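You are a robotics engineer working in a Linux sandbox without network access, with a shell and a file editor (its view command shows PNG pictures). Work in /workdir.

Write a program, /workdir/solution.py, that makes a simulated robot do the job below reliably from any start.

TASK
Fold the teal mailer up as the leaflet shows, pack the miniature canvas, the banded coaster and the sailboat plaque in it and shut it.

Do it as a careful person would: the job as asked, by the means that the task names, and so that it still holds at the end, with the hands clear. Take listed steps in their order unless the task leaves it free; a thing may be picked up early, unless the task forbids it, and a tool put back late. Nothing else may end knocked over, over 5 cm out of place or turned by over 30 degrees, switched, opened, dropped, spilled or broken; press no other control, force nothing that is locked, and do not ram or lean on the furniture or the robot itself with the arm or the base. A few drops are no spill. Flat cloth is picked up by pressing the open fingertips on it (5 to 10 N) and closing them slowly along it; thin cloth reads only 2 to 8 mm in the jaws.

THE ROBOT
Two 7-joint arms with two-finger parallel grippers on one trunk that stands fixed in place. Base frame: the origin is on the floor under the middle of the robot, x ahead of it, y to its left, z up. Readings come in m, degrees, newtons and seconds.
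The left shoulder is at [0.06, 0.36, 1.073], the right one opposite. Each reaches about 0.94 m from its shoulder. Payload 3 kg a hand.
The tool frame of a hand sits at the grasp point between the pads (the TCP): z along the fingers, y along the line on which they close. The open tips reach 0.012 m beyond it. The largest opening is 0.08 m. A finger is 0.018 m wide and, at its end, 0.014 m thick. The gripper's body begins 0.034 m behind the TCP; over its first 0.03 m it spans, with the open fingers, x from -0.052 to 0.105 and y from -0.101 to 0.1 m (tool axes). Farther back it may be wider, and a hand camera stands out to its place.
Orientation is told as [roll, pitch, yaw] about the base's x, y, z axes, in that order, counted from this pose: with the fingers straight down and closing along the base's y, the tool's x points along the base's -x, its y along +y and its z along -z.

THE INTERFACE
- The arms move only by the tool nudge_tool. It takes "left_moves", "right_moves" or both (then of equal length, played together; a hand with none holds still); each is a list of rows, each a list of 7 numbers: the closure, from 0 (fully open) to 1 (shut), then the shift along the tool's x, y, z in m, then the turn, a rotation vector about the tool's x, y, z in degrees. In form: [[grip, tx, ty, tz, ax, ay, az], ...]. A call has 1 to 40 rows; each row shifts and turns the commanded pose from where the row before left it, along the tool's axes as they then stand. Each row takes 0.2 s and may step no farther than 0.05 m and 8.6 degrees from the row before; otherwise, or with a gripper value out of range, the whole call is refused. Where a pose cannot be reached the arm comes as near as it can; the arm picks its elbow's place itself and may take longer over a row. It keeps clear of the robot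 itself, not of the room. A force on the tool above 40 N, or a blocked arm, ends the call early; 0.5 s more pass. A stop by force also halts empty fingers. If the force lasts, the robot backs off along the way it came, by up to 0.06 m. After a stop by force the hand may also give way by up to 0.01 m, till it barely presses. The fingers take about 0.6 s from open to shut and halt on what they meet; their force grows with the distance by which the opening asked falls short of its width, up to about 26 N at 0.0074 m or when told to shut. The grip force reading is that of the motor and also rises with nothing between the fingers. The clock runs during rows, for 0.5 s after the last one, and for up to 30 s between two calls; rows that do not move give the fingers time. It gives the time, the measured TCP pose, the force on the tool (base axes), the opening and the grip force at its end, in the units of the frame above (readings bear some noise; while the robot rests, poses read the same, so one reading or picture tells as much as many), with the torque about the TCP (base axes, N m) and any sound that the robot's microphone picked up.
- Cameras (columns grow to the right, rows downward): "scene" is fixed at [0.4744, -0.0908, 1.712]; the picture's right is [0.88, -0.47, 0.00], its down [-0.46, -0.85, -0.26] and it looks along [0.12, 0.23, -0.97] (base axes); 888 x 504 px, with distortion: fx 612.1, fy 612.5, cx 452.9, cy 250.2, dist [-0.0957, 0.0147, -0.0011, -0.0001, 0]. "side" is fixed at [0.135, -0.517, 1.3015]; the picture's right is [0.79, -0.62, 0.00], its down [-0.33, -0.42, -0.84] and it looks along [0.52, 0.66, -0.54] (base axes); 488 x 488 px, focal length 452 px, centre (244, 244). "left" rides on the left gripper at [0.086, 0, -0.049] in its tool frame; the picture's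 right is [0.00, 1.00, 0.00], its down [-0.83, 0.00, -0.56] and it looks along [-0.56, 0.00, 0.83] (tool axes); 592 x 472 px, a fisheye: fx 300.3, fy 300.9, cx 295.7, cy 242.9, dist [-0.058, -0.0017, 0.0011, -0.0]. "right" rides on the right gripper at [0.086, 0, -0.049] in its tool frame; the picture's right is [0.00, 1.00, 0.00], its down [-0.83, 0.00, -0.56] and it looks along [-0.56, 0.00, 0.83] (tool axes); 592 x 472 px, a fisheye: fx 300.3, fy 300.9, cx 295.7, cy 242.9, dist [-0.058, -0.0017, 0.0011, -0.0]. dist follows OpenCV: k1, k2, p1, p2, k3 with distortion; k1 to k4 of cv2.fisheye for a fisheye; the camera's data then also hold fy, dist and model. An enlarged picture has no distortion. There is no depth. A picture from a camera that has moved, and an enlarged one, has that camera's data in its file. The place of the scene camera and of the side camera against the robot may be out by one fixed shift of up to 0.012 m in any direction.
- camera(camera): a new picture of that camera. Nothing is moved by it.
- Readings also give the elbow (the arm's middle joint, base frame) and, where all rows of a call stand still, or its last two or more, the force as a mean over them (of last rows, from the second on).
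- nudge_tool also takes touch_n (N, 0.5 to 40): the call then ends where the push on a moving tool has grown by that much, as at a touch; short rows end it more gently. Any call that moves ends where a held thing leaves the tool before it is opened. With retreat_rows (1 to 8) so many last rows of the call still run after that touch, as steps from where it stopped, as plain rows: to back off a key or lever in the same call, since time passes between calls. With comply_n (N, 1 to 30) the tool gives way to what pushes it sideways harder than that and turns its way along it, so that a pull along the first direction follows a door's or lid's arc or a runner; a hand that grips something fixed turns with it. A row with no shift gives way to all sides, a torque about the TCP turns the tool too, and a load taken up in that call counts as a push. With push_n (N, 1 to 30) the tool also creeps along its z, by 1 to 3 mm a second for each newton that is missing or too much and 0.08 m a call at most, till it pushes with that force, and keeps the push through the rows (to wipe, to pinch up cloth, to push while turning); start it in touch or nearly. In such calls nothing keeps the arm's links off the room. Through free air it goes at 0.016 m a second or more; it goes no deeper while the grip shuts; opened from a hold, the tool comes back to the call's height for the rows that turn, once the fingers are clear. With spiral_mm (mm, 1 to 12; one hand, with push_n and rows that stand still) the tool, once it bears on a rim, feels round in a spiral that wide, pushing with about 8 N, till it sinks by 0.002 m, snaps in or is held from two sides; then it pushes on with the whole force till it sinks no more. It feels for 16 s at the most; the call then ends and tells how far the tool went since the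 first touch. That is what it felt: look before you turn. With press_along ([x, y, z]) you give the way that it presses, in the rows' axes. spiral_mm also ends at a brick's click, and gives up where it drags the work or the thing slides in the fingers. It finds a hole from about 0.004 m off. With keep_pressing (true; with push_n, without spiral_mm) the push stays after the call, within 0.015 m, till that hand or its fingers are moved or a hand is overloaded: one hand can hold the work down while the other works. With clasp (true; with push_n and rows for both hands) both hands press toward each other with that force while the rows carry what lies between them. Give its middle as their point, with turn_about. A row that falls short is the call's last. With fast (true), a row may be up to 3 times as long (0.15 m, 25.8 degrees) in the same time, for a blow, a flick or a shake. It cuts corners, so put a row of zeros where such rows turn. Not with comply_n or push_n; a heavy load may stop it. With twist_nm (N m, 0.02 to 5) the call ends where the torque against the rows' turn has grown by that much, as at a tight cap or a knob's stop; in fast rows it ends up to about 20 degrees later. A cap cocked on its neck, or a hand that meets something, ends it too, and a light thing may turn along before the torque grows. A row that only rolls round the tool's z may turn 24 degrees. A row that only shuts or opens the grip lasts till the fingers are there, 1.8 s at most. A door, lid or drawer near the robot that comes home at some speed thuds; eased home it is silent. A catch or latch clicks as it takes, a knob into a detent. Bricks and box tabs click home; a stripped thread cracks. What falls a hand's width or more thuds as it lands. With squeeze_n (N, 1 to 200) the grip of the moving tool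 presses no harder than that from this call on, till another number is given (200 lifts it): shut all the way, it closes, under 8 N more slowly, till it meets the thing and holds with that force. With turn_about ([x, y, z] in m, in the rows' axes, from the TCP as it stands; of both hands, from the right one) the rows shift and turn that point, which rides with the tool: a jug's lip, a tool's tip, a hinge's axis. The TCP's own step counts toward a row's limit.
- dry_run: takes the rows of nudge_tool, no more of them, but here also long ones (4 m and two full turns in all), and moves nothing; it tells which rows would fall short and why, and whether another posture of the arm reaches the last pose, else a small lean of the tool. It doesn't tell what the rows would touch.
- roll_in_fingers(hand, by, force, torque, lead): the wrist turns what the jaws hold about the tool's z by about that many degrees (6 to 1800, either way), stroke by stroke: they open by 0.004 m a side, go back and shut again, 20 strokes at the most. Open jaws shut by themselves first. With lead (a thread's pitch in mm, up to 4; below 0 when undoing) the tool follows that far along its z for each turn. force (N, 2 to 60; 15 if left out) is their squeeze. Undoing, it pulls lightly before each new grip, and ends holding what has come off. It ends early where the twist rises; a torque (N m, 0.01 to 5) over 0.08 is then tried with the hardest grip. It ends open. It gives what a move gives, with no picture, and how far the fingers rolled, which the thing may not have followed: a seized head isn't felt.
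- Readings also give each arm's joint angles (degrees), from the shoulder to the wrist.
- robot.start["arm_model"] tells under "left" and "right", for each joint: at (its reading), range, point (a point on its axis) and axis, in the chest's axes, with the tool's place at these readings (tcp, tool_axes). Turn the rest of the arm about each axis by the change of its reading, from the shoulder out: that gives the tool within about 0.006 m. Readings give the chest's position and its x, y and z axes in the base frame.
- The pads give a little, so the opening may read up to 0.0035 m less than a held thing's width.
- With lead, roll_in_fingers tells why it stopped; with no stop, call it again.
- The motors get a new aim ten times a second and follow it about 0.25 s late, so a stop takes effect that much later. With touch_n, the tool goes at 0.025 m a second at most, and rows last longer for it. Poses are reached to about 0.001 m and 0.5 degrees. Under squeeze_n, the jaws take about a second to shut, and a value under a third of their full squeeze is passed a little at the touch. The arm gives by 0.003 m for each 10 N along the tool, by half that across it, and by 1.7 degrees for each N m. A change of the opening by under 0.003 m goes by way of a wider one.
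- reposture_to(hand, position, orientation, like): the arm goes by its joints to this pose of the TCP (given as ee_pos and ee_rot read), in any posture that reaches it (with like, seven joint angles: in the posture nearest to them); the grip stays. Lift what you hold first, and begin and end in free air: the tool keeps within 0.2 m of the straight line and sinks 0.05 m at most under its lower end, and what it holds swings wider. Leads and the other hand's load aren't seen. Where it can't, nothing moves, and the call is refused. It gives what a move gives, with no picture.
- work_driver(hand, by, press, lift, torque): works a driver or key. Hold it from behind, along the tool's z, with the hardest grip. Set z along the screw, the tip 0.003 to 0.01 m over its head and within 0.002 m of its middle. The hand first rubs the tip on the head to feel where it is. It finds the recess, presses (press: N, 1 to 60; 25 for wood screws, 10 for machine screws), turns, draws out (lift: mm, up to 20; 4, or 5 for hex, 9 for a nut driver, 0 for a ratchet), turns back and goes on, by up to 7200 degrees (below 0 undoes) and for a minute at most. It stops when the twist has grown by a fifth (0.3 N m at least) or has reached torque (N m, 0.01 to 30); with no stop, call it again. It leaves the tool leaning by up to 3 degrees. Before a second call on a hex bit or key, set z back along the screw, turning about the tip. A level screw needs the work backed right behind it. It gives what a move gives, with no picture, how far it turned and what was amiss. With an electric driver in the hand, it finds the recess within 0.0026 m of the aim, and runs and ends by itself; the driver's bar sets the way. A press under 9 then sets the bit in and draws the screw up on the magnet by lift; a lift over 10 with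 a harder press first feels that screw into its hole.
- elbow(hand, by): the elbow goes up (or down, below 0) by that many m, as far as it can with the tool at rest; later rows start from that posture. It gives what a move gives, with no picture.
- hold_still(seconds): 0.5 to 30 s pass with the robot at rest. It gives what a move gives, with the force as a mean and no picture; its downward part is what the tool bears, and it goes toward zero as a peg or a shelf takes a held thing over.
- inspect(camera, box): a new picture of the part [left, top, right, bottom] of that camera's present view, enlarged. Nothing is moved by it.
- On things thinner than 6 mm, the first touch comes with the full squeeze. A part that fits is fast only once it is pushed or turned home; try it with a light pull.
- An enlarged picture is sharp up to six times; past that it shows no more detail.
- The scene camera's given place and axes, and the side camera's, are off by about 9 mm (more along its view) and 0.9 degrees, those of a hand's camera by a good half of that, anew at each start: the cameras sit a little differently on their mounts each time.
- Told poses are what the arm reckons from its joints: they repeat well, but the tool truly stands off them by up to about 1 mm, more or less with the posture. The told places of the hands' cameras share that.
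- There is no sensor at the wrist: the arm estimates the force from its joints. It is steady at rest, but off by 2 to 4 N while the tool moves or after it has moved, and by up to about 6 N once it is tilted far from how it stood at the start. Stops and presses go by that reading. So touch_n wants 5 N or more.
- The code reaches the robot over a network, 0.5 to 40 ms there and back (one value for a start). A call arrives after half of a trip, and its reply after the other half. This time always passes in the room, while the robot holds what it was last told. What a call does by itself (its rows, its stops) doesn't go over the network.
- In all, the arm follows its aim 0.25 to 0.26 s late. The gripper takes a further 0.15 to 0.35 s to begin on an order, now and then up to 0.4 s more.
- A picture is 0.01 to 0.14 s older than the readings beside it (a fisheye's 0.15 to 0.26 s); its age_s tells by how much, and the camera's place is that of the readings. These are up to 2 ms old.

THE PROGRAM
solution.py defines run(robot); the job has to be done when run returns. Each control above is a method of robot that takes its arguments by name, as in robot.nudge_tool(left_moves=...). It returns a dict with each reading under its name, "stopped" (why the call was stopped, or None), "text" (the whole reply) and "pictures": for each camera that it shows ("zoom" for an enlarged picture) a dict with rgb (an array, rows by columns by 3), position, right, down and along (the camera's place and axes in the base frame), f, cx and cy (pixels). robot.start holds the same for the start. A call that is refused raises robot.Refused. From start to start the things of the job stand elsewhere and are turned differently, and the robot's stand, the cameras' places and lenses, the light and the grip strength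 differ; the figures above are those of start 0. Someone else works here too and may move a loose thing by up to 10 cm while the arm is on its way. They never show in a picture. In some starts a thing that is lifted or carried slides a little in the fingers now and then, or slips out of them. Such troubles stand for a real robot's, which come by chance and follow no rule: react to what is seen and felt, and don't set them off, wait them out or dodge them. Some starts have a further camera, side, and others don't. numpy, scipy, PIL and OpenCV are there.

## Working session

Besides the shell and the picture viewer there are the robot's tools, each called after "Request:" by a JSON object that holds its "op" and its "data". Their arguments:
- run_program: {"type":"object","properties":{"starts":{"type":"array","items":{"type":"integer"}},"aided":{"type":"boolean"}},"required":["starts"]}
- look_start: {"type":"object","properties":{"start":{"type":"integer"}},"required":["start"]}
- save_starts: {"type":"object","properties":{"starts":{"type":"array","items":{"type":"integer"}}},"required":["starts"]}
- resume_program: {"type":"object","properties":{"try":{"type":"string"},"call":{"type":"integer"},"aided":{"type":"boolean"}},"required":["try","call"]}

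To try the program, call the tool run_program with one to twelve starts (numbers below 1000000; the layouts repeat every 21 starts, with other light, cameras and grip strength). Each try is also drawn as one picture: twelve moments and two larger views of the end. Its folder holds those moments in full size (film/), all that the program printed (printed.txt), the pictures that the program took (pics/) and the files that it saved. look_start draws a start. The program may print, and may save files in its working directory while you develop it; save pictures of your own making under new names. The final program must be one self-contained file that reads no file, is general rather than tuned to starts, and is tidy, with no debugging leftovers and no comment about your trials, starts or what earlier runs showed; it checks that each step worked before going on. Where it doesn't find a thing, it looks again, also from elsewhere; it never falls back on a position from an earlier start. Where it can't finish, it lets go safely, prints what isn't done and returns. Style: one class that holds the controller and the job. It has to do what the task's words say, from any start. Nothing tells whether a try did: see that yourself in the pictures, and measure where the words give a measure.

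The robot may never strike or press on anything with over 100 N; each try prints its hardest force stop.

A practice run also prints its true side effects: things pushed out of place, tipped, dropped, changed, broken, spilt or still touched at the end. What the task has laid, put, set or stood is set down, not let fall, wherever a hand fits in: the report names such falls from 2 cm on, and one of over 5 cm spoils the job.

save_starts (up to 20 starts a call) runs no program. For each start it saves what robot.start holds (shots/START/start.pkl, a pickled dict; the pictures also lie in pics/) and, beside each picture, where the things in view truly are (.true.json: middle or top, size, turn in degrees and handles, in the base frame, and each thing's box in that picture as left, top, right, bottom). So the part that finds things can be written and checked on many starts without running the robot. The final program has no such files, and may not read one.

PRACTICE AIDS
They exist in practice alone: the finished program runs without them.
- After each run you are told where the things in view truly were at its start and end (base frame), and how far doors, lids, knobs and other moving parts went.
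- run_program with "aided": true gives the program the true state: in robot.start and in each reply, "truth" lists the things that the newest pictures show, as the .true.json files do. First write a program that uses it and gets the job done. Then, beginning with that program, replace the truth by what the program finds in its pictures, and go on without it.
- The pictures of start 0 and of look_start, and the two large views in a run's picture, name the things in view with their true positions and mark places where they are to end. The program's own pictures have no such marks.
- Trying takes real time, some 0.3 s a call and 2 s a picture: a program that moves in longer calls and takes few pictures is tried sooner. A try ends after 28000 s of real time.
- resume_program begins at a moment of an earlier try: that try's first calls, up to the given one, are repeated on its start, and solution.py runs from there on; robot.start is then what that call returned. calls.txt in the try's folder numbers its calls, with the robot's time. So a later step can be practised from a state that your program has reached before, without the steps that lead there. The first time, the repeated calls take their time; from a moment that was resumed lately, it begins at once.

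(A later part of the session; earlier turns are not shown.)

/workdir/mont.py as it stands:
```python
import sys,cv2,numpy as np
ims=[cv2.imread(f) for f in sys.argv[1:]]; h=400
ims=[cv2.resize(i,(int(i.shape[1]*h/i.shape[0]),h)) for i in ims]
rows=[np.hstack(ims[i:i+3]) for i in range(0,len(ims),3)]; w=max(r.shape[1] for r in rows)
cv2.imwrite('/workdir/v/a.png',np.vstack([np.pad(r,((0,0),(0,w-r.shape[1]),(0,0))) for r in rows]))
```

```bash
cd /workdir && cat src/j_pack.py; cat src/b_motion.py
```

```text
    # ------------------------------------------------------------------ packing

    def shift_tray(self, place):
        k = 1
        self.rest(-k)
        self.travel(k, self.wall_grip(k, 0, 50, 115), 150)
        self.take_wall(k)
        self.slide_by_wall(k, place)
        self.let_go_wall(k)
        self.look([k], {'front': (88,)})

    def make_room(self):
        """Slides the tray if the right hand could not get into it or at one of the things on the table."""
        grips = [self.grip_pose(name, place, 0) for name, place in self.things.items() if not self.inside(place)]
        hands = np.vstack([self.spread(BODY, grip, grip[3]) for grip in grips])
        arms = np.vstack([self.spread(FOREARM, grip, self.bearing(-1, grip)) for grip in grips])

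        def cramp(places):
            off_tray = abs(hands - places[..., None, :] - (8, 0)) - (68, 131)
            off_lid = np.maximum(abs(arms - places[..., None, :] - (78, 0)) - (22, 110), 0)
            return (np.maximum(15 - off_tray.max(-1).min(-1), 0)
                    + np.maximum(75 - np.linalg.norm(off_lid, axis=-1).min(-1), 0))

        if cramp(self.place()[:2]) > 5 or self.stretch(-1, self.place()[:2] + (10, 60)) > 25:
            self.shift_tray(self.best_place(
                lambda p: 20 * cramp(p) + self.crowding(TRAY, p, 0) + self.overhang(TRAY, p, 0, 12)
                + 40 * self.stretch(-1, p + (10, 60)) + 40 * np.maximum(430 - p[..., 0], 0), self.place()))
            self.rest(1)

    def check_tray(self):
        """Makes sure that the tray still stands where it was measured; if not, the left hand goes to look."""
        state, place = self.state, self.place()
        if self.measure(['left', 'right', 'scene'], drift=8) and np.linalg.norm(self.place() - place) < 6:
            self.state = state
        else:
            self.look([1], drift=20)
            self.rest(1)

    def inside(self, place):
        return (abs(self.local((*place[:2], TABLE))[:2]) < (50, 80)).all()

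    def in_tray(self, name):
        """Where a thing lies on the tray's floor, as the right hand's camera sees it; None if it does not."""
        if self.where(-1)[2] > TABLE + 200:
            self.travel(-1, self.pose((-20, -40, 125), 0, (-8, 0), 80), 240)
        for x, y in ((-5, 0), (10, -30), (10, 30)):
            self.move({-1: self.pose((x, y, 125), 0, (-8, 0), 80)})
            place = self.find_thing(name, self.snap('right'), self.world((0, 0, 0)), 70, CARD, TEAL)
            if place is not None and self.inside(place):
                return self.local((*place[:2], TABLE))[:2]
        return None

    def stow(self, name):
        """Carries the held thing low round the tray and sets it in. The hand leans so that its body clears the walls."""
        (x, y), width = SPOTS[name], THINGS[name][GRIP_TURN[name] == 0]
        k, here = np.sign(y), self.where(-1)
        start = self.local(here[:3])
        way = [self.pose((-20, -190, 29), 0)]
        if start[0] > -20:
            aside = self.over(self.world((start[0], min(start[1], -255), 0)), 29, here[3], gap=0)
            way = [aside, self.pose((-20, -255, 29), 0)] + way
        if not self.carry(name, way):
            return False
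        self.check_tray()
        if name == 'plaque':   # it has the least room, so a slide in the fingers counts
            held = self.find_thing(name, self.snap('right'), self.where(-1), 20, 26)
            if held is not None:
                x -= np.clip(self.local((*held[:2], TABLE))[0] + 17, -8, 12)

        def spot(height, lean=12, inward=0, gap=0):
            return self.pose((x, y - inward * k, height), 0, (0, -lean * k), gap, (0, 0, TIP + 3))

        way = [self.pose((-20, -160, 72), 0), self.pose((min(x, 0), y, 72), 0)]
        if not (self.carry(name, way) and self.carry(name, [spot(60, 6, 3), spot(30, 12, 3)], 60)):
            return False
        self.set_down(name, spot(3.5 + width / 2 * np.sin(np.radians(12))), width + 8)
        self.move({-1: [spot(30, 12, 4, width + 8), spot(75, 6, 6, width + 8)]})
        return True

    def push_coaster(self, place):
        """Pushes the coaster to the back wall, which the hand's body keeps it from being set down at."""
        def behind(x, height):
            return self.pose((x, place[1], height), 0, (0, 12))

        x = max(place[0] - 42, -42)
        self.move({-1: [behind(x, 85), behind(x, 40), behind(x, 12)]}, 100)
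        self.move({-1: behind(-11, 12)}, 40)
        self.move({-1: [behind(-18, 14), behind(-18, 85)]})

    def pack(self, name):
        for _ in range(6):
            if not self.inside(self.things[name]):
                self.make_room()
                if not self.pick(name):
                    continue
                stowed = self.stow(name)
                self.things[name][:2] = self.where(-1)[:2]
                if not stowed:
                    self.stay(-1, 0.8, 60)
                    self.lift(-1, 100)
                    if abs(self.local(self.where(-1)[:3])[1]) > 170:
                        continue
            place = self.in_tray(name)
            if place is not None:
                del self.things[name]
                if name == 'coaster' and place[0] < 21:
                    self.push_coaster(place)
                return
            self.search_thing(name)
        raise RuntimeError(f'the {name} could not be packed')

    def pack_all(self):
        self.rest(1, -1)
        pictures = self.snap('scene')
        for name, last in self.things.items():
            place = self.find_thing(name, pictures, last)
            self.things[name] = last if place is None else place
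        for name in [name for name in THINGS if name in self.things]:
            self.pack(name)
            if not self.measure(['right', 'scene'], drift=3):
                self.look([1, -1], drift=20, height=220)
                self.rest(1)
class MailerJob:
    """The controller (motion, sight, planning) and the job. A step that fails raises RuntimeError."""

    def __init__(self, robot):
        self.robot = robot
        self.now = robot.start
        self.gap = {k: 80.0 for k in HAND}
        self.mounts = {name: np.zeros(6) for name in ('left', 'right', 'scene')}
        self.state = {'x': 0.0, 'y': 0.0, 'yaw': 0.0}   # the mailer's place, and each crease's angle
        self.things = {}                                # name: [x, y, yaw] on the table
        self.edges = []                                 # the table's edges: (inward normal, offset)
        self.room = None                                # map of the distance to the nearest fixed obstacle
        self.brink = self.pinned = self.bench = None    # the mailer's places, see plan_places
        self.lead = -1                                  # the hand that works the front wall
        self.clicked = False                            # whether tabs were heard going into their slots

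    # ------------------------------------------------------------------ poses

    @staticmethod
    def axes(pose):
        return turn([-pose[5], pose[4], 0]) @ spin(pose[3]) @ DOWN

    @staticmethod
    def posed(position, axes, yaw_near, gap):
        """The pose with these tool axes, its yaw unwrapped to near yaw_near."""
        up = -axes[:, 2]
        level = np.hypot(*up[:2])
        lean = up[:2] / max(level, 1e-9) * np.degrees(np.arctan2(level, up[2]))
        upright = turn([-lean[1], lean[0], 0]).T @ axes @ DOWN
        yaw = np.degrees(np.arctan2(upright[1, 0], upright[0, 0]))
        return vec(*position, yaw_near + wrap(yaw - yaw_near), *lean, gap)

    @staticmethod
    def raised(pose, height):
        return pose + vec(0, 0, height, 0, 0, 0, 0)

    @staticmethod
    def opened(pose, gap):
        return vec(*pose[:6], gap)

    @staticmethod
    def bearing(k, place):
        return np.degrees(np.arctan2(place[1] - SHOULDER[k][1], place[0] - SHOULDER[k][0]))

    @staticmethod
    def unfolded(k, pose):
        """The pose moved ahead as far as the arm needs in order not to fold up."""
        nearest = SHOULDER[k][0] + np.sqrt(max(385**2 - (pose[1] - SHOULDER[k][1])**2, 0))
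        return vec(max(pose[0], nearest, 360), *pose[1:])

    def reading(self, k, name):
        return np.array(self.now[f'{HAND[k]}_{name}'])

    def where(self, k):
        position = self.reading(k, 'ee_pos') * 1000
        axes = Rotation.from_euler('xyz', self.reading(k, 'ee_rot'), degrees=True).as_matrix() @ DOWN
        return self.posed(position, axes, self.bearing(k, position) + k * self.reading(k, 'joint angles')[6], self.gap[k])

    def world(self, point):
        return vec(self.state['x'], self.state['y'], TABLE) + spin(self.state['yaw']) @ vec(*point)

    def local(self, point):
        return spin(-self.state['yaw']) @ (vec(*point) - vec(self.state['x'], self.state['y'], TABLE))

    def over(self, place, height, yaw, lean=(0, 0), gap=80, point=(0, 0, TIP)):
        """The pose that puts this point of the tool at a height over a place on the table."""
        pose = vec(0, 0, 0, yaw, *lean, gap)
        pose[:3] = vec(*place[:2], TABLE + height) - self.axes(pose) @ point
        return pose

    def pose(self, at, yaw, lean=(0, 0), gap=0, point=(0, 0, TIP)):
        """The pose that puts this point of the tool at a point of the mailer's frame."""
        heading = self.state['yaw']
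        return self.over(self.world(at), at[2], yaw + heading, spin(heading)[:2, :2] @ lean, gap, point)

    def turned(self, pose, about, by):
        """The pose carried round a point of the mailer's frame by a rotation vector of that frame."""
        rotation, centre = turn(spin(self.state['yaw']) @ by), self.world(about)
        return self.posed(centre + rotation @ (pose[:3] - centre), rotation @ self.axes(pose), pose[3], pose[6])

    # ------------------------------------------------------------------ motion

    def rows(self, ways, speed, rate):
        """nudge_tool rows through the hands' waypoints, and the number of the waypoint that each heads for."""
        rows, heading = {k: [] for k in ways}, []
        last = {k: self.where(k) for k in ways}
        for i in range(max(map(len, ways.values()))):
            goal = {k: way[min(i, len(way) - 1)] for k, way in ways.items()}
            seconds = max(max(np.linalg.norm((goal[k] - last[k])[:3]) / speed,
                              np.linalg.norm((goal[k] - last[k])[3:6]) / rate) for k in ways)
            count = max(1, int(seconds / ROW + 0.999))
            for k in ways:
                poses = np.linspace(last[k], goal[k], count + 1)
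                for a, b in zip(poses, poses[1:]):
                    axes = self.axes(a)
                    row = (np.clip(1 - goal[k][6] / 80, 0, 1), *(axes.T @ (b - a)[:3] / 1000),
                           *Rotation.from_matrix(axes.T @ self.axes(b)).as_rotvec(degrees=True))
                    rows[k].append([float(value) for value in row])
            heading += [i] * count
            last = goal
        return rows, heading

    def move(self, ways, speed=180, rate=40, carrying=False, **options):
        """Moves hands, {k: pose or list of poses}, in step with each other. Returns whether a touch stopped them."""
        ways = {k: list(way) if np.ndim(way) == 2 else [way] for k, way in ways.items()}
        rows, heading = self.rows(ways, speed, rate)
        for first in range(0, len(heading), 40):
            self.now = self.robot.nudge_tool(**{f'{HAND[k]}_moves': rows[k][first:first + 40] for k in ways}, **options)
            self.clicked |= 'click' in self.now['text']
            stop = self.now['stopped'] or ''
            row = re.search(r'row (\d+)', self.now['text']) if stop else None
            reached = heading[min(first + (int(row[1]) if row else 40), len(heading)) - 1]
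            for k, way in ways.items():
                self.gap[k] = way[min(reached, len(way) - 1)][6]
            if 'left the tool' in stop and not carrying:
                rest = {k: way[min(reached, len(way) - 1):] for k, way in ways.items()}
                return self.move(rest, speed, rate, **options)
            if 'as much as was asked' in stop:
                return True
            if stop:
                raise (OutOfReach if 'reach' in stop else Blocked)(stop)
        if 'out of reach' in self.now['text'] and any(np.linalg.norm((self.where(k) - ways[k][-1])[:3]) > 8 for k in ways):
            raise OutOfReach('a pose was out of reach')
        return False

    def stay(self, k, seconds, gap=None, **options):
        pose = self.opened(self.where(k), self.gap[k] if gap is None else gap)
        self.move({k: [pose] * round(seconds / ROW)}, **options)

    def wait(self, seconds):
        self.now = self.robot.hold_still(seconds=seconds)

    def downward(self, k):
        return [float(value) for value in self.axes(self.where(k)).T @ vec(0, 0, -1)]

    def press(self, k, pose, force):
        """Sets the fingertips down at pose and leaves them pressing."""
        self.move({k: self.raised(pose, 5)}, 60)
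        self.move({k: self.raised(pose, -5)}, 5, touch_n=6)
        self.stay(k, 1.2, push_n=force, keep_pressing=True, press_along=self.downward(k))

    def lift(self, k, height):
        pose = self.where(k)
        with contextlib.suppress(Blocked):
            self.move({k: self.raised(pose, 8)}, 40)
        self.move({k: self.raised(pose, height)})

    def travel(self, k, goal, height=110):
        """Goes to goal by way of this height of the fingertips."""
        ends = [self.raised(pose, max(TABLE + TIP + height - pose[2], 0)) for pose in (self.where(k), goal)]
        self.move({k: ends + [goal]}, 220)

    def twisted(self, k, limit):
        return abs(self.reading(k, 'joint angles')[2]) > limit

    def untwist(self, k):
        """Brings the elbow back to the top, which keeps the arm off its joints' ends and off the other arm."""
        if self.twisted(k, 40):
            self.now = self.robot.elbow(hand=HAND[k], by=0.3)
        if self.twisted(k, 90):
            here = self.where(k)
            self.rest(k)
            self.travel(k, here, 250)

    def rest(self, *hands):
        """Takes hands up and aside, out of the scene camera's view, and sets their arms straight."""
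        for k in hands:
            goal = self.over((610, 460 * k), 280, -45 * k, (0, 10 * k))
            if np.linalg.norm((goal - self.where(k))[:6]) > 10:
                with contextlib.suppress(OutOfReach):
                    self.move({k: [self.raised(self.where(k), max(TABLE + 265 - self.where(k)[2], 0)), goal]}, 220)
            if self.twisted(k, 30) or np.linalg.norm((goal - self.where(k))[:3]) > 20:
                orientation = Rotation.from_matrix(self.axes(goal) @ DOWN).as_euler('xyz', degrees=True)
                self.now = self.robot.reposture_to(hand=HAND[k], position=(goal[:3] / 1000).tolist(),
                                                   orientation=orientation.tolist(), like=[0, 6, -10, 118, 10, 60, -62])

    def holds_card(self, k):
        return 1.2 < self.reading(k, 'opening') * 1000 < 6

    def pinch(self, k, way):
        """Follows way with open fingers and shuts them at its end. Returns whether they hold card."""
        self.move({k: way})
        self.move({k: self.opened(way[-1], 0)})
        return self.holds_card(k)
```

```bash
cd /workdir && P=runs/136_start157/pics; python3 mont.py $P/512_right.png $P/516_right.png $P/520_right.png $P/530_left.png $P/531_right.png $P/462_right.png; ls $P | grep png | tail -60 | head -38 | tr '\n' ' '; awk '$1>=325 && $1<=430' runs/136_start157/calls.txt | awk '{printf "%s:%s:%s ", $1,$2,substr($4,1,4)}'
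```

```text
307_right.png 308_scene.png 324_left.png 325_scene.png 347_left.png 348_right.png 349_scene.png 353_scene.png 356_right.png 359_right.png 366_left.png 367_right.png 368_scene.png 377_right.png 382_right.png 383_scene.png 386_right.png 389_right.png 396_left.png 397_right.png 398_scene.png 400_right.png 409_right.png 411_right.png 412_scene.png 415_right.png 418_right.png 425_left.png 426_right.png 427_scene.png 442_left.png 443_right.png 444_scene.png 448_scene.png 451_right.png 454_scene.png 455_right.png 456_left.png 325:522.5:hold 326:522.5:came 327:523.3:nudg 328:525.6:nudg 329:527.1:nudg 330:527.8:nudg 331:530.7:nudg 332:531.7:hold 333:531.7:came 334:531.7:came 335:531.7:came 336:533.8:nudg 337:535.5:nudg 338:536.3:nudg 339:538.6:nudg 340:540.1:nudg 341:541.2:nudg 342:542.1:nudg 343:543.1:hold 344:543.1:came 345:545.4:nudg 346:546.7:nudg 347:548.6:nudg 348:549.6:hold 349:549.6:came 350:549.6:came 351:553.3:nudg 352:554.3:hold 353:554.3:came 354:555.5:nudg 355:556.5:hold 356:556.5:came 357:557.4:nudg 358:559.7:nudg 359:561.0:nudg 360:561.7:nudg 361:563.8:nudg 362:564.8:hold 363:564.8:came 364:564.8:came 365:564.8:came 366:566.0:hold 367:566.0:came 368:568.1:nudg 369:569.4:nudg 370:570.1:nudg 371:572.7:nudg 372:574.4:nudg 373:575.6:nudg 374:576.5:nudg 375:577.5:hold 376:577.5:came 377:578.6:hold 378:578.6:came 379:578.6:came 380:582.5:nudg 381:583.5:hold 382:583.5:came 383:584.8:nudg 384:585.8:hold 385:585.8:came 386:586.7:nudg 387:589.0:nudg 388:590.4:nudg 389:591.1:nudg 390:593.6:nudg 391:594.6:hold 392:594.6:came 393:594.7:came 394:594.7:came 395:597.4:nudg 396:598.9:nudg 397:599.6:nudg 398:602.1:nudg 399:603.0:nudg 400:605.0:nudg 401:605.7:nudg 402:606.4:nudg 403:608.3:nudg 404:609.0:nudg 405:610.5:nudg 406:614.4:nudg 407:618.3:nudg 408:619.3:hold 409:619.3:came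 410:619.3:came 411:619.3:came 412:622.2:nudg 413:625.6:nudg 414:626.6:hold 415:626.7:came 416:629.8:nudg 417:630.8:hold 418:630.8:came 419:634.1:nudg 420:635.1:hold 421:635.1:came 422:635.1:came 423:635.2:came 424:641.4:nudg 425:642.3:nudg 426:643.3:hold 427:643.3:came 428:644.5:hold 429:644.5:came 430:644.6:came 
```

View /workdir/v/a.png

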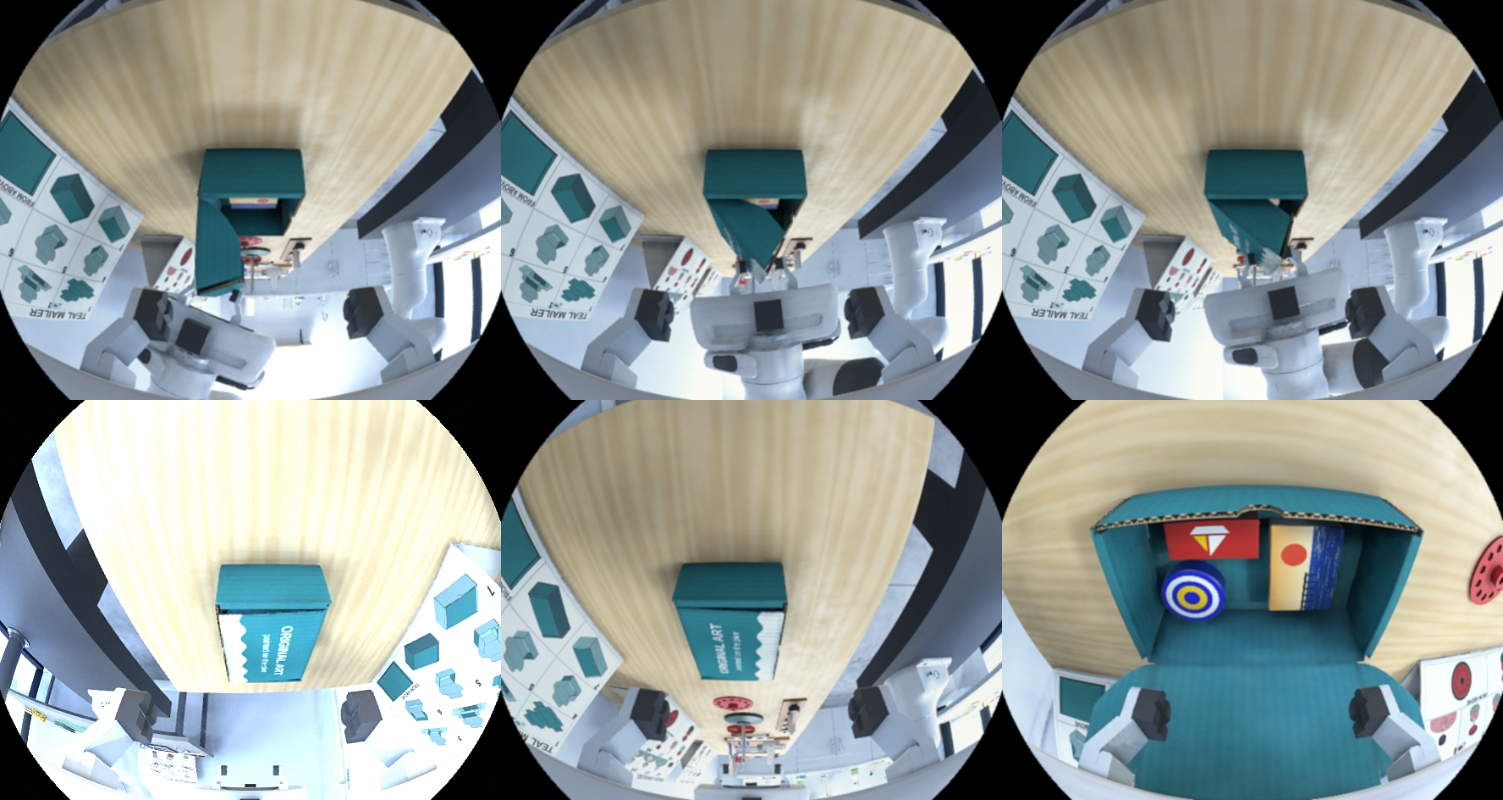

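```bash
cd /workdir && sed -n 1,200p src/a_head.py | grep -n -i "wing\|tuck\|THINGS\|SPOTS\|coaster" | cut -c1-200; grep -n "def set_down" -A16 src/f_things.py; cat > probe2.py <<'EOF'
import numpy as np
def show(tag, r):
    print(tag, r['stopped'], np.round(r['left_ee_pos'],4), np.round(r['left_ee_rot'],1), np.round(r['left_wrist_force'],1))
def lid(robot):
    r=robot.camera(camera='scene'); r2=robot.camera(camera='right')
    for t in r['truth']+r2['truth']:
        n=t.get('name','')
        if any(w in n for w in ('lid','tuck','coaster','plaque','back wall','front wall')): print('   ', {k:v for k,v in t.items() if 'box' not in k and k!='size'})
def run(robot):
    from scipy.spatial.transform import Rotation
    r=robot.start; show('start', r); print(r['text'][:300])
    lid(robot)
    ax=Rotation.from_euler('xyz', r['left_ee_rot'], degrees=True).as_matrix()@np.diag([-1,1,-1])
    d=[float(v) for v in ax.T@np.array([0,0,-1.])]
    show('hold', robot.hold_still(seconds=1))
    for f in (10,15,22):
        r=robot.nudge_tool(left_moves=[[0.25,0,0,0,0,0,0]]*10, push_n=f, press_along=d); show(f'push {f}', r)
    lid(robot)
    r=robot.nudge_tool(left_moves=[[0.25,*[-0.01*v for v in d],0,0,0]]*6); show('up', r)
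    robot.hold_still(seconds=3); lid(robot)
EOF
cp probe2.py solution.py
```

```text
1:"""Folds the teal mailer, packs the three things in it and shuts it.
26:THINGS = {'coaster': (54, 54, 16), 'plaque': (64, 30, 18), 'canvas': (76, 52, 17)}   # in the order of packing
27:GRIP_TURN = {'coaster': 0, 'plaque': 90, 'canvas': 0}   # from a thing's yaw to the hand's
28:SPOTS = {'coaster': (7, -36), 'plaque': (-24, -30), 'canvas': (4, 37)}   # where they are set down in the tray
68:        'tuck': ('lid', (224, 0), (0, -1), mirrored([(224, 78), (254, 78), (270, 72), (276, 56)])),
77:            'wing': ('lid', 82, [(117, 82), (121, 98), (137, 115), (165, 131), (200, 131), (218, 82)]),
104:    length, width = {'coaster': (96, 96), 'plaque': (120, 87), 'canvas': (135, 111)}[name]
116:    if name == 'coaster':
91:    def set_down(self, name, pose, gap):
92-        """Lowers the held thing to pose, or till it bears, and lets go. Returns whether it was held till then."""
93-        held = self.carry(name, [self.raised(pose, 12)], 60) and self.carry(name, [self.raised(pose, -2)], 8, touch_n=6)
94-        self.stay(-1, 0.8, gap)
95-        return held
96-
97-    def park(self, name, apart):
98-        """Sets a thing down off the mailer's way."""
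99-        self.rest(1)
100-        for _ in range(6):
101-            if self.pick(name):
102-                place, here = self.parking(name, apart), self.where(-1)
103-                goal = self.over(place, 3, wrap(place[2] + GRIP_TURN[name] - 20, 180) + 20, gap=0)
104-                gap = self.grip_pose(name, place, 0)[6]
105-                if self.carry(name, [self.raised(goal, here[2] - goal[2])]) and self.set_down(name, goal, gap):
106-                    self.things[name] = place
107-                    return self.lift(-1, 60)
```

Request:
{"op": "resume_program", "data": {"try": "136_start157", "call": 491, "aided": true}}

```text
start 157: the program ran to its end; ended at 742 s after 12 calls; force stops 2, the hardest at 40 N; side effects: none; picture: runs/137_start157/film.png
truly, at the start (base frame, m): teal mailer middle [0.48, 0.098, 0.741], turned -39.0 degrees; miniature canvas middle [0.532, -0.133, 0.748], turned -103.0 degrees; teal mailer inside top [0.483, 0.101, 0.743], turned -39.0 degrees; banded coaster middle [0.314, 0.001, 0.748], turned -166.0 degrees; sailboat plaque middle [0.402, -0.101, 0.749], turned -28.0 degrees; teal mailer left lid wing middle [0.508, 0.295, 0.741], turned to 0.0 degrees (shut 90.0, open 0.0); teal mailer left back ear middle [0.445, 0.236, 0.741], turned to 0.0 degrees (shut 90.0, open 0.0); teal mailer back wall middle [0.534, 0.164, 0.741], turned to -0.0 degrees (shut 90.0, open 0.0); teal mailer lid middle [0.588, 0.229, 0.741], turned to -0.0 degrees (shut 90.0, open 0.0); teal mailer tuck flap middle [0.639, 0.291, 0.741], turned to -0.0 degrees (shut 90.0, open 0.0); teal mailer left outer wall middle [0.385, 0.176, 0.741], turned to -0.0 degrees (shut 90.0, open 0.0); teal mailer left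 wall top middle [0.36, 0.196, 0.741], turned to 0.0 degrees (shut 90.0, open 0.0); teal mailer right lid wing middle [0.668, 0.164, 0.741], turned to 0.0 degrees (shut 90.0, open 0.0); teal mailer left inner wall middle [0.336, 0.217, 0.741], turned to 0.0 degrees (shut 90.0, open 0.0); teal mailer right back ear middle [0.622, 0.09, 0.741], turned to 0.0 degrees (shut 90.0, open 0.0); teal mailer left front ear middle [0.338, 0.106, 0.741], turned to -0.0 degrees (shut 90.0, open 0.0)
truly, at the end (base frame, m): teal mailer middle [0.496, 0.075, 0.741], turned -92.0 degrees; miniature canvas middle [0.496, 0.111, 0.751], turned 179.0 degrees; teal mailer inside top [0.5, 0.075, 0.743], turned -92.0 degrees; banded coaster middle [0.523, 0.028, 0.751], turned -174.0 degrees; sailboat plaque middle [0.467, 0.047, 0.752], turned -92.0 degrees; teal mailer lid middle [0.497, 0.075, 0.802], turned to 86.3 degrees (shut 90.0, open 0.0); teal mailer tuck flap middle [0.442, 0.077, 0.778], turned to 93.0 degrees (shut 90.0, open 0.0); teal mailer front wall middle [0.439, 0.077, 0.77], turned to 88.6 degrees (shut 90.0, open 0.0); teal mailer left wall top middle [0.5, 0.165, 0.8], turned to 85.9 degrees (shut 90.0, open 0.0); teal mailer right wall top middle [0.493, -0.015, 0.8], turned to 78.9 degrees (shut 90.0, open 0.0); teal mailer right lid wing middle [0.492, -0.002, 0.781], turned to 103.4 degrees (shut 90.0, open 0.0); teal mailer left lid wing middle [0.498, 0.156, 0.781], turned to 92.9 degrees (shut 90.0, open 0.0); teal mailer left front ear middle [0.468, 0.166, 0.77], turned to 89.5 degrees (shut 90.0, open 0.0); teal mailer left inner wall middle [0.5, 0.161, 0.771], turned to 93.4 degrees (shut 90.0, open 0.0); teal mailer right front ear middle [0.461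, -0.014, 0.77], turned to 89.5 degrees (shut 90.0, open 0.0); teal mailer back wall middle [0.552, 0.073, 0.771], turned to 91.3 degrees (shut 90.0, open 0.0)
truly, parts that move: teal mailer left lid wing turns from 90 (shut) to 0 (open) degrees: 0 at the start, -0.2 to 172 on the way, 92.9 at the end; teal mailer left back ear turns from 90 (shut) to 0 (open) degrees: 0 at the start, -0.2 to 131.2 on the way, 89.4 at the end; teal mailer back wall turns from 90 (shut) to 0 (open) degrees: -0 at the start, -0 to 91.5 on the way, 91.3 at the end; teal mailer lid turns from 90 (shut) to 0 (open) degrees: -0 at the start, -0.1 to 86.9 on the way, 86.3 at the end; teal mailer tuck flap turns from 90 (shut) to 0 (open) degrees: -0 at the start, -0 to 115.1 on the way, 93 at the end; teal mailer left outer wall turns from 90 (shut) to 0 (open) degrees: -0 at the start, -1.9 to 90.4 on the way, 89.5 at the end; teal mailer left wall top turns from 90 (shut) to 0 (open) degrees: 0 at the start, -0.6 to 92.9 on the way, 85.9 at the end; teal mailer right lid wing turns from 90 (shut) to 0 (open) degrees: 0 at the start, -5.9 to 172 on the way, 103.4 at the end
, 'centre': [0.442, 0.077, 0.778], 'handles': [[0.442, 0.077, 0.761]], 'moves': 'turns', 'axis': [-0.04, -1.0, 0.0], 'pivot': [0.442, 0.077, 0.804], 'now': 93.0, 'shut_open': [90.0, 0.0]}
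    {'name': 'teal mailer front wall', 'centre': [0.439, 0.077, 0.77], 'moves': 'turns', 'axis': [0.04, 1.0, 0.0], 'pivot': [0.44, 0.077, 0.741], 'now': 88.6, 'shut_open': [90.0, 0.0]}
    {'name': 'teal mailer right lid wing', 'centre': [0.492, -0.002, 0.781], 'handles': [[0.48, 0.003, 0.762]], 'moves': 'turns', 'axis': [1.0, -0.04, -0.04], 'pivot': [0.495, -0.007, 0.802], 'now': 103.4, 'shut_open': [90.0, 0.0]}
    {'name': 'teal mailer left lid wing', 'centre': [0.498, 0.156, 0.781], 'handles': [[0.485, 0.156, 0.761]], 'moves': 'turns', 'axis': [-1.0, 0.04, 0.04], 'pivot': [0.501, 0.157, 0.802], 'now': 92.9, 'shut_open': [90.0, 0.0]}
    {'name': 'teal mailer back wall', 'centre': [0.552, 0.073, 0.771], 'moves': 'turns', 'axis': [-0.04, -1.0, 0.0], 'pivot': [0.553, 0.073, 0.741], 'now': 91.3, 'shut_open': [90.0, 0.0]}
    {'name': 'banded coaster', 'centre': [0.523, 0.028, 0.751], 'yaw': -174.0, 'tilt': 0, 'foot_top_z': [0.743, 0.759]}
    {'name': 'sailboat plaque', 'centre': [0.467, 0.047, 0.752], 'yaw': -92.0, 'tilt': 0, 'foot_top_z': [0.743, 0.761]}
    {'name': 'teal mailer lid', 'centre': [0.497, 0.075, 0.802], 'moves': 'turns', 'axis': [-0.04, -1.0, 0.0], 'pivot': [0.551, 0.073, 0.799], 'now': 86.3, 'shut_open': [90.0, 0.0]}
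    {'name': 'teal mailer tuck flap', 'centre': [0.442, 0.077, 0.778], 'handles': [[0.442, 0.077, 0.761]], 'moves': 'turns', 'axis': [-0.04, -1.0, 0.0], 'pivot': [0.442, 0.077, 0.804], 'now': 93.0, 'shut_open': [90.0, 0.0]}
    {'name': 'teal mailer front wall', 'centre': [0.439, 0.077, 0.77], 'moves': 'turns', 'axis': [0.04, 1.0, 0.0], 'pivot': [0.44, 0.077, 0.741], 'now': 88.6, 'shut_open': [90.0, 0.0]}
    {'name': 'teal mailer right lid wing', 'centre': [0.492, -0.002, 0.781], 'handles': [[0.48, 0.003, 0.762]], 'moves': 'turns', 'axis': [1.0, -0.04, -0.04], 'pivot': [0.495, -0.007, 0.802], 'now': 103.4, 'shut_open': [90.0, 0.0]}
    {'name': 'teal mailer left lid wing', 'centre': [0.498, 0.156, 0.781], 'handles': [[0.485, 0.156, 0.761]], 'moves': 'turns', 'axis': [-1.0, 0.04, 0.04], 'pivot': [0.501, 0.157, 0.802], 'now': 92.9, 'shut_open': [90.0, 0.0]}
    {'name': 'teal mailer back wall', 'centre': [0.552, 0.073, 0.771], 'moves': 'turns', 'axis': [-0.04, -1.0, 0.0], 'pivot': [0.553, 0.073, 0.741], 'now': 91.3, 'shut_open': [90.0, 0.0]}
```

```bash
cd /workdir && cp sol_v4.py solution.py
```

```text
(no output)
```

```bash
cd /workdir && grep -v "^    {" runs/137_start157/printed.txt | cut -c1-260; grep -E "plaque|coaster|mailer lid'" runs/137_start157/printed.txt | cut -c1-200 | head -3; sed -n 60,90p src/a_head.py
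```

```text
start stopped in row 6 (left hand): the force on the tool changed by as much as was asked; the commanded pose now lies on the row's line, as far along as the tool got [0.4572 0.0776 0.8208] [ -7.4  -0.3 -92. ] [1.  1.5 2.6]
t: 727.4
left_ee_pos: [0.4572, 0.0776, 0.8208]
left_ee_rot: [-7.4, -0.3, -92.0]
left_wrist_force: [1.0, 1.5, 2.6]
left_wrist_torque: [-0.11, 0.19, 0.07]
left_opening: 0.0598
left_gripper_force: 0.0
left_joint angles: [28.5, 19.0, 5.9, 135.3, 4.2, 32.0, -61.5]
left_elbow: [0.214, 0.2671, 1.3448]
righ
hold None [0.4573 0.0778 0.821 ] [ -7.8   0.  -92.1] [ 1.1 -0.9  2.3]
push 10 None [0.4577 0.0779 0.8199] [ -7.4   0.  -92. ] [-2.2  1.3 10. ]
push 15 None [0.4578 0.0778 0.8191] [ -7.1   0.  -91.9] [-4.   3.1 15.7]
push 22 None [0.4579 0.0777 0.8182] [ -6.7   0.  -91.8] [-7.2  5.2 22.7]
up None [0.458  0.0777 0.8691] [ -8.1   0.1 -91.8] [ 0.8  1.2 -1.7]
    {'name': 'banded coaster', 'centre': [0.522, 0.025, 0.751], 'yaw': -174.0, 'tilt': 0, 'foot_top_z': [0.743, 0.759]}
    {'name': 'sailboat plaque', 'centre': [0.466, 0.045, 0.752], 'yaw': -92.0, 'tilt': 0, 'foot_top_z': [0.743, 0.761]}
    {'name': 'teal mailer lid', 'centre': [0.496, 0.075, 0.803], 'moves': 'turns', 'axis': [-0.04, -1.0, 0.0], 'pivot': [0.551, 0.073, 0.799], 'now': 85.5, 'shut_open': [90.0, 0.0]}
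def blank_panels():
    """name: (parent, point on its crease, axis of the crease, outline on the flat blank)."""
    panels = {
        'floor': (None, (0, 0), (1, 0), mirrored([(-56.5, 93.3), (56.6, 93.3)])),
        'front': ('floor', (-56.5, 0), (0, 1),
                  mirrored([(-104.5, 0.1), (-107.4, 7.1), (-114.5, 10), (-114.5, 90), (-56.5, 90)])),
        'back': ('floor', (56.6, 0), (0, -1), mirrored([(56.6, 90), (114.6, 90)])),
        'lid': ('back', (114.6, 0), (0, -1), mirrored([(114.6, 82), (224, 82)])),
        'tuck': ('lid', (224, 0), (0, -1), mirrored([(224, 78), (254, 78), (270, 72), (276, 56)])),
    }
    for k in HAND:
        sided = {
            'outer': ('floor', 93.3, [(-58.5, 93.3), (58.5, 93.3), (58.5, 151.3), (-58.5, 151.3)]),
            'rim': (('outer', k), 151.3, [(-56, 151.3), (56, 151.3), (56, 158.1), (-56, 158.1)]),
            'inner': (('rim', k), 158.1, [(-54, 158.1), (54, 158.1), (51, 214.6), (-51, 214.6)]),
            'front ear': ('front', 90, [(-60, 90), (-113, 90), (-111, 117), (-98, 142.5), (-60, 142.5)]),
            'back ear': ('back', 90, [(60, 90), (113, 90), (111, 117), (98, 142.5), (60, 142.5)]),
            'wing': ('lid', 82, [(117, 82), (121, 98), (137, 115), (165, 131), (200, 131), (218, 82)]),
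        }
        for name, (parent, crease, outline) in sided.items():
            panels[name, k] = (parent, (0, crease * k), (k, 0), [(x, y * k) for x, y in outline])
    return panels


def outline_points(outline, step=5):
    """Points along an outline, anticlockwise, at the middle of the card's thickness."""
    corners = np.array(outline, float)
    if cv2.contourArea(corners.astype(np.float32), True) < 0:
        corners = corners[::-1]
    points = np.vstack([np.linspace(a, b, int(np.linalg.norm(b - a) / step) + 1, endpoint=False)
                        for a, b in zip(corners, np.roll(corners, -1, 0))])
```

```bash
cd /workdir; P=runs/136_start157/pics; python3 mont.py $P/382_right.png $P/386_right.png $P/409_right.png $P/411_right.png $P/415_right.png $P/418_right.png; grep -n "def drag" -A22 src/f_things.py; grep -n "def carry" -A12 src/f_things.py
```

```text
46:    def drag(self, name):
47-        """Slides a thing that lies too far or too near to be gripped, under the fingertips of the leaning right hand."""
48-        self.search_thing(name)
49-        place = self.things[name]
50-        bearing, distance = self.bearing(-1, place), np.linalg.norm(place[:2] - SHOULDER[-1])
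51-        yaw, length = (bearing + 180, distance - 720) if distance > 550 else (bearing, 400 - distance)
52-        pose = self.over(place, THINGS[name][2], yaw, 28 * unit(yaw), 0, (-9, 0, TIP))
53-        self.travel(-1, self.raised(pose, 25), 130)
54-        self.press(-1, pose, 7)
55-        shift = max(length, 40) * unit(yaw)
56-        self.move({-1: self.where(-1) + vec(*shift, 0, 0, 0, 0, 0)}, 40, push_n=7, press_along=self.downward(-1))
57-        self.lift(-1, 120)
58-        place[:2] += shift
59-
60-    def holds(self, name):
61-        return abs(self.reading(-1, 'opening') * 1000 + 1 - THINGS[name][GRIP_TURN[name] == 0]) < 4.5
62-
63-    def pick(self, name):
64-        """Takes a thing from the table. Returns whether the fingers hold it."""
65-        try:
66-            if not self.approach(name):
67-                return False
68-            pose = self.grip_pose(name, self.things[name], 3)
81:    def carry(self, name, way, speed=140, **options):
82-        """Moves the hand that holds a thing. Returns whether it still holds it."""
83-        try:
84-            self.move({-1: way}, speed, carrying=True, **options)
85-        except Blocked as error:
86-            if 'left the tool' not in str(error):
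87-                raise
88-            return False
89-        return self.holds(name)
90-
91-    def set_down(self, name, pose, gap):
92-        """Lowers the held thing to pose, or till it bears, and lets go. Returns whether it was held till then."""
93-        held = self.carry(name, [self.raised(pose, 12)], 60) and self.carry(name, [self.raised(pose, -2)], 8, touch_n=6)
```

View /workdir/v/a.png

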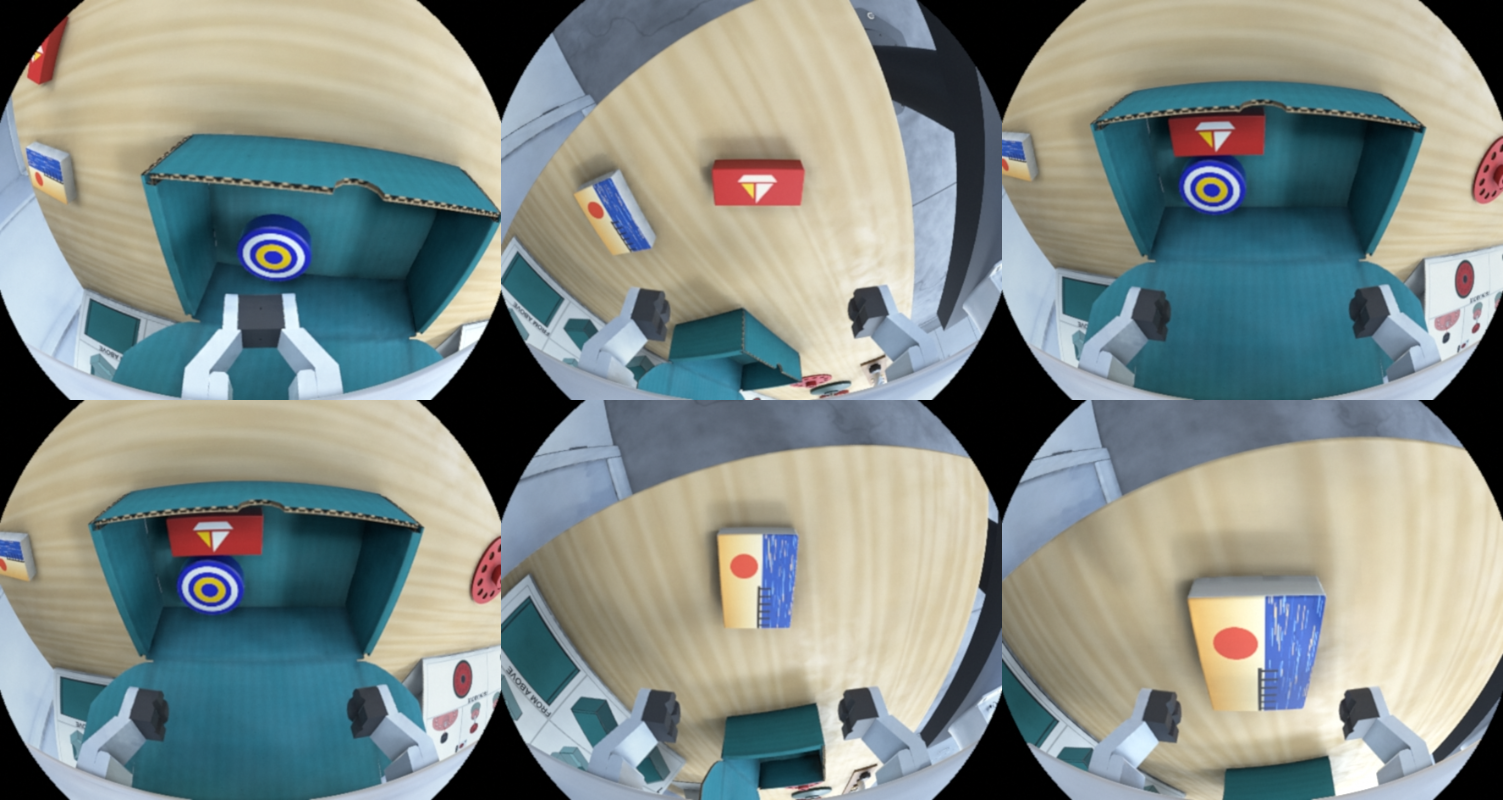

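```bash
cd /workdir && cat > probe2.py <<'EOF'
import numpy as np
def show(tag, r):
    print(tag, r['stopped'], np.round(r['left_ee_pos'],4), np.round(r['left_ee_rot'],1), np.round(r['left_wrist_force'],1))
def lid(robot):
    r=robot.camera(camera='scene'); r2=robot.camera(camera='right')
    print('   ', {t['name']:(t.get('now'), t['centre']) for t in r['truth']+r2['truth'] if t['name'].endswith(('mailer lid','coaster','plaque','right lid wing'))})
def run(robot):
    from scipy.spatial.transform import Rotation
    r=robot.start
    ax=Rotation.from_euler('xyz', r['left_ee_rot'], degrees=True).as_matrix()@np.diag([-1,1,-1])
    d=[float(v) for v in ax.T@np.array([0,0,-1.])]
    for i in range(3):
        for f in (28,28):
            r=robot.nudge_tool(left_moves=[[0.25,0,0,0,0,0,0]]*12, push_n=f, press_along=d); show(f'push {f}', r)
        r=robot.nudge_tool(left_moves=[[0.25,*[-0.004*v for v in d],0,0,0]]*2); show('up', r)
        lid(robot)
    r=robot.nudge_tool(left_moves=[[0.25,*[-0.01*v for v in d],0,0,0]]*6); show('up', r)
    robot.hold_still(seconds=3); lid(robot)
EOF
cp probe2.py solution.py
```

```text
(no output)
```

Request:
{"op": "resume_program", "data": {"try": "136_start157", "call": 491, "aided": true}}

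```text
start 157: the program ran to its end; ended at 753 s after 19 calls; force stops 0; side effects: none; picture: runs/138_start157/film.png
truly, at the start (base frame, m): teal mailer middle [0.48, 0.098, 0.741], turned -39.0 degrees; miniature canvas middle [0.532, -0.133, 0.748], turned -103.0 degrees; teal mailer inside top [0.483, 0.101, 0.743], turned -39.0 degrees; banded coaster middle [0.314, 0.001, 0.748], turned -166.0 degrees; sailboat plaque middle [0.402, -0.101, 0.749], turned -28.0 degrees; teal mailer left lid wing middle [0.508, 0.295, 0.741], turned to 0.0 degrees (shut 90.0, open 0.0); teal mailer left back ear middle [0.445, 0.236, 0.741], turned to 0.0 degrees (shut 90.0, open 0.0); teal mailer back wall middle [0.534, 0.164, 0.741], turned to -0.0 degrees (shut 90.0, open 0.0); teal mailer lid middle [0.588, 0.229, 0.741], turned to -0.0 degrees (shut 90.0, open 0.0); teal mailer tuck flap middle [0.639, 0.291, 0.741], turned to -0.0 degrees (shut 90.0, open 0.0); teal mailer left outer wall middle [0.385, 0.176, 0.741], turned to -0.0 degrees (shut 90.0, open 0.0); teal mailer left wall top middle [0.36, 0.196, 0.741], turned to 0.0 degrees (shut 90.0, open 0.0); teal mailer right lid wing middle [0.668, 0.164, 0.741], turned to 0.0 degrees (shut 90.0, open 0.0); teal mailer left inner wall middle [0.336, 0.217, 0.741], turned to 0.0 degrees (shut 90.0, open 0.0); teal mailer right back ear middle [0.622, 0.09, 0.741], turned to 0.0 degrees (shut 90.0, open 0.0); teal mailer left front ear middle [0.338, 0.106, 0.741], turned to -0.0 degrees (shut 90.0, open 0.0)
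truly, at the end (base frame, m): teal mailer middle [0.497, 0.075, 0.741], turned -92.0 degrees; teal mailer lid middle [0.497, 0.075, 0.798], turned to 90.6 degrees (shut 90.0, open 0.0); teal mailer tuck flap middle [0.443, 0.077, 0.77], turned to 89.0 degrees (shut 90.0, open 0.0); teal mailer front wall middle [0.44, 0.077, 0.77], turned to 88.6 degrees (shut 90.0, open 0.0); teal mailer left wall top middle [0.5, 0.165, 0.8], turned to 85.9 degrees (shut 90.0, open 0.0); teal mailer right wall top middle [0.494, -0.015, 0.8], turned to 78.9 degrees (shut 90.0, open 0.0); teal mailer right lid wing middle [0.494, -0.002, 0.777], turned to 103.4 degrees (shut 90.0, open 0.0); teal mailer left lid wing middle [0.5, 0.156, 0.776], turned to 92.9 degrees (shut 90.0, open 0.0); teal mailer left front ear middle [0.468, 0.166, 0.77], turned to 89.5 degrees (shut 90.0, open 0.0); teal mailer left inner wall middle [0.5, 0.161, 0.771], turned to 93.4 degrees (shut 90.0, open 0.0); teal mailer right inner wall middle [0.494, -0.011, 0.772], turned to 100.3 degrees (shut 90.0, open 0.0); teal mailer back wall middle [0.553, 0.073, 0.771], turned to 91.3 degrees (shut 90.0, open 0.0); teal mailer left outer wall middle [0.5, 0.169, 0.771], turned to 89.5 degrees (shut 90.0, open 0.0); teal mailer right outer wall middle [0.494, -0.018, 0.771], turned to 89.6 degrees (shut 90.0, open 0.0); mailer leaflet middle [0.851, 0.011, 0.873], turned -88.0 degrees; holed disc middle [0.535, 0.459, 0.75], turned -90.0 degrees
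truly, parts that move: teal mailer left lid wing turns from 90 (shut) to 0 (open) degrees: 0 at the start, 0 to 92.9 on the way, 92.9 at the end; teal mailer left back ear turns from 90 (shut) to 0 (open) degrees: 0 at the start, 0 to 0 on the way, 0 at the end; teal mailer back wall turns from 90 (shut) to 0 (open) degrees: -0 at the start, -0 to 91.3 on the way, 91.3 at the end; teal mailer lid turns from 90 (shut) to 0 (open) degrees: -0 at the start, -0 to 91.1 on the way, 90.6 at the end; teal mailer tuck flap turns from 90 (shut) to 0 (open) degrees: -0 at the start, -0 to 93.7 on the way, 89 at the end; teal mailer left outer wall turns from 90 (shut) to 0 (open) degrees: -0 at the start, -0 to 89.5 on the way, 89.5 at the end; teal mailer left wall top turns from 90 (shut) to 0 (open) degrees: 0 at the start, 0 to 85.9 on the way, 85.9 at the end; teal mailer right lid wing turns from 90 (shut) to 0 (open) degrees: 0 at the start, 0 to 124.8 on the way, 103.4 at the end
push 28 None [0.4578 0.0774 0.8177] [ -6.3   0.  -91.8] [-10.4   6.3  29.7]
push 28 None [0.4578 0.0772 0.8173] [ -6.3   0.  -91.7] [-7.9  7.  27.7]
up None [0.4577 0.0771 0.8182] [ -7.    0.  -91.6] [-3.1  2.2 12.1]
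    {'teal mailer lid': (87.1, [0.497, 0.075, 0.801]), 'teal mailer right lid wing': (114.7, [0.493, 0.002, 0.782])}
push 28 None [0.4582 0.0771 0.8166] [ -6.   -0.1 -91.5] [-6.4  4.8 26.6]
push 28 None [0.4582 0.0771 0.8156] [ -5.9  -0.1 -91.5] [-7.1  4.9 28. ]
up None [0.4584 0.0771 0.8171] [ -7.2   0.  -91.7] [-3.   2.4 11.6]
    {'teal mailer lid': (88.6, [0.497, 0.075, 0.799]), 'teal mailer right lid wing': (119.1, [0.493, 0.003, 0.781])}
push 28 None [0.4585 0.0772 0.8145] [ -6.2  -0.1 -91.6] [-7.1  4.5 27.3]
push 28 None [0.4586 0.0772 0.8135] [ -6.2  -0.1 -91.6] [-6.5  4.7 27.9]
up None [0.4583 0.0771 0.815 ] [ -7.1  -0.1 -91.7] [-0.6 -0.2 10. ]
    {'teal mailer lid': (91.0, [0.497, 0.075, 0.797]), 'teal mailer right lid wing': (124.8, [0.494, 0.005, 0.78])}
up None [0.4584 0.0775 0.8707] [ -8.    0.1 -91.7] [-0.7  1.  -1.8]
    {'teal mailer lid': (90.6, [0.497, 0.075, 0.798]), 'teal mailer right lid wing': (103.4, [0.494, -0.002, 0.777])}
```

```bash
cd /workdir && cp sol_v4.py solution.py; cut -c1-260 runs/138_start157/printed.txt
```

```text
push 28 None [0.4578 0.0774 0.8177] [ -6.3   0.  -91.8] [-10.4   6.3  29.7]
push 28 None [0.4578 0.0772 0.8173] [ -6.3   0.  -91.7] [-7.9  7.  27.7]
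up None [0.4577 0.0771 0.8182] [ -7.    0.  -91.6] [-3.1  2.2 12.1]
    {'teal mailer lid': (87.1, [0.497, 0.075, 0.801]), 'teal mailer right lid wing': (114.7, [0.493, 0.002, 0.782])}
push 28 None [0.4582 0.0771 0.8166] [ -6.   -0.1 -91.5] [-6.4  4.8 26.6]
push 28 None [0.4582 0.0771 0.8156] [ -5.9  -0.1 -91.5] [-7.1  4.9 28. ]
up None [0.4584 0.0771 0.8171] [ -7.2   0.  -91.7] [-3.   2.4 11.6]
    {'teal mailer lid': (88.6, [0.497, 0.075, 0.799]), 'teal mailer right lid wing': (119.1, [0.493, 0.003, 0.781])}
push 28 None [0.4585 0.0772 0.8145] [ -6.2  -0.1 -91.6] [-7.1  4.5 27.3]
push 28 None [0.4586 0.0772 0.8135] [ -6.2  -0.1 -91.6] [-6.5  4.7 27.9]
up None [0.4583 0.0771 0.815 ] [ -7.1  -0.1 -91.7] [-0.6 -0.2 10. ]
    {'teal mailer lid': (91.0, [0.497, 0.075, 0.797]), 'teal mailer right lid wing': (124.8, [0.494, 0.005, 0.78])}
up None [0.4584 0.0775 0.8707] [ -8.    0.1 -91.7] [-0.7  1.  -1.8]
    {'teal mailer lid': (90.6, [0.497, 0.075, 0.798]), 'teal mailer right lid wing': (103.4, [0.494, -0.002, 0.777])}
```

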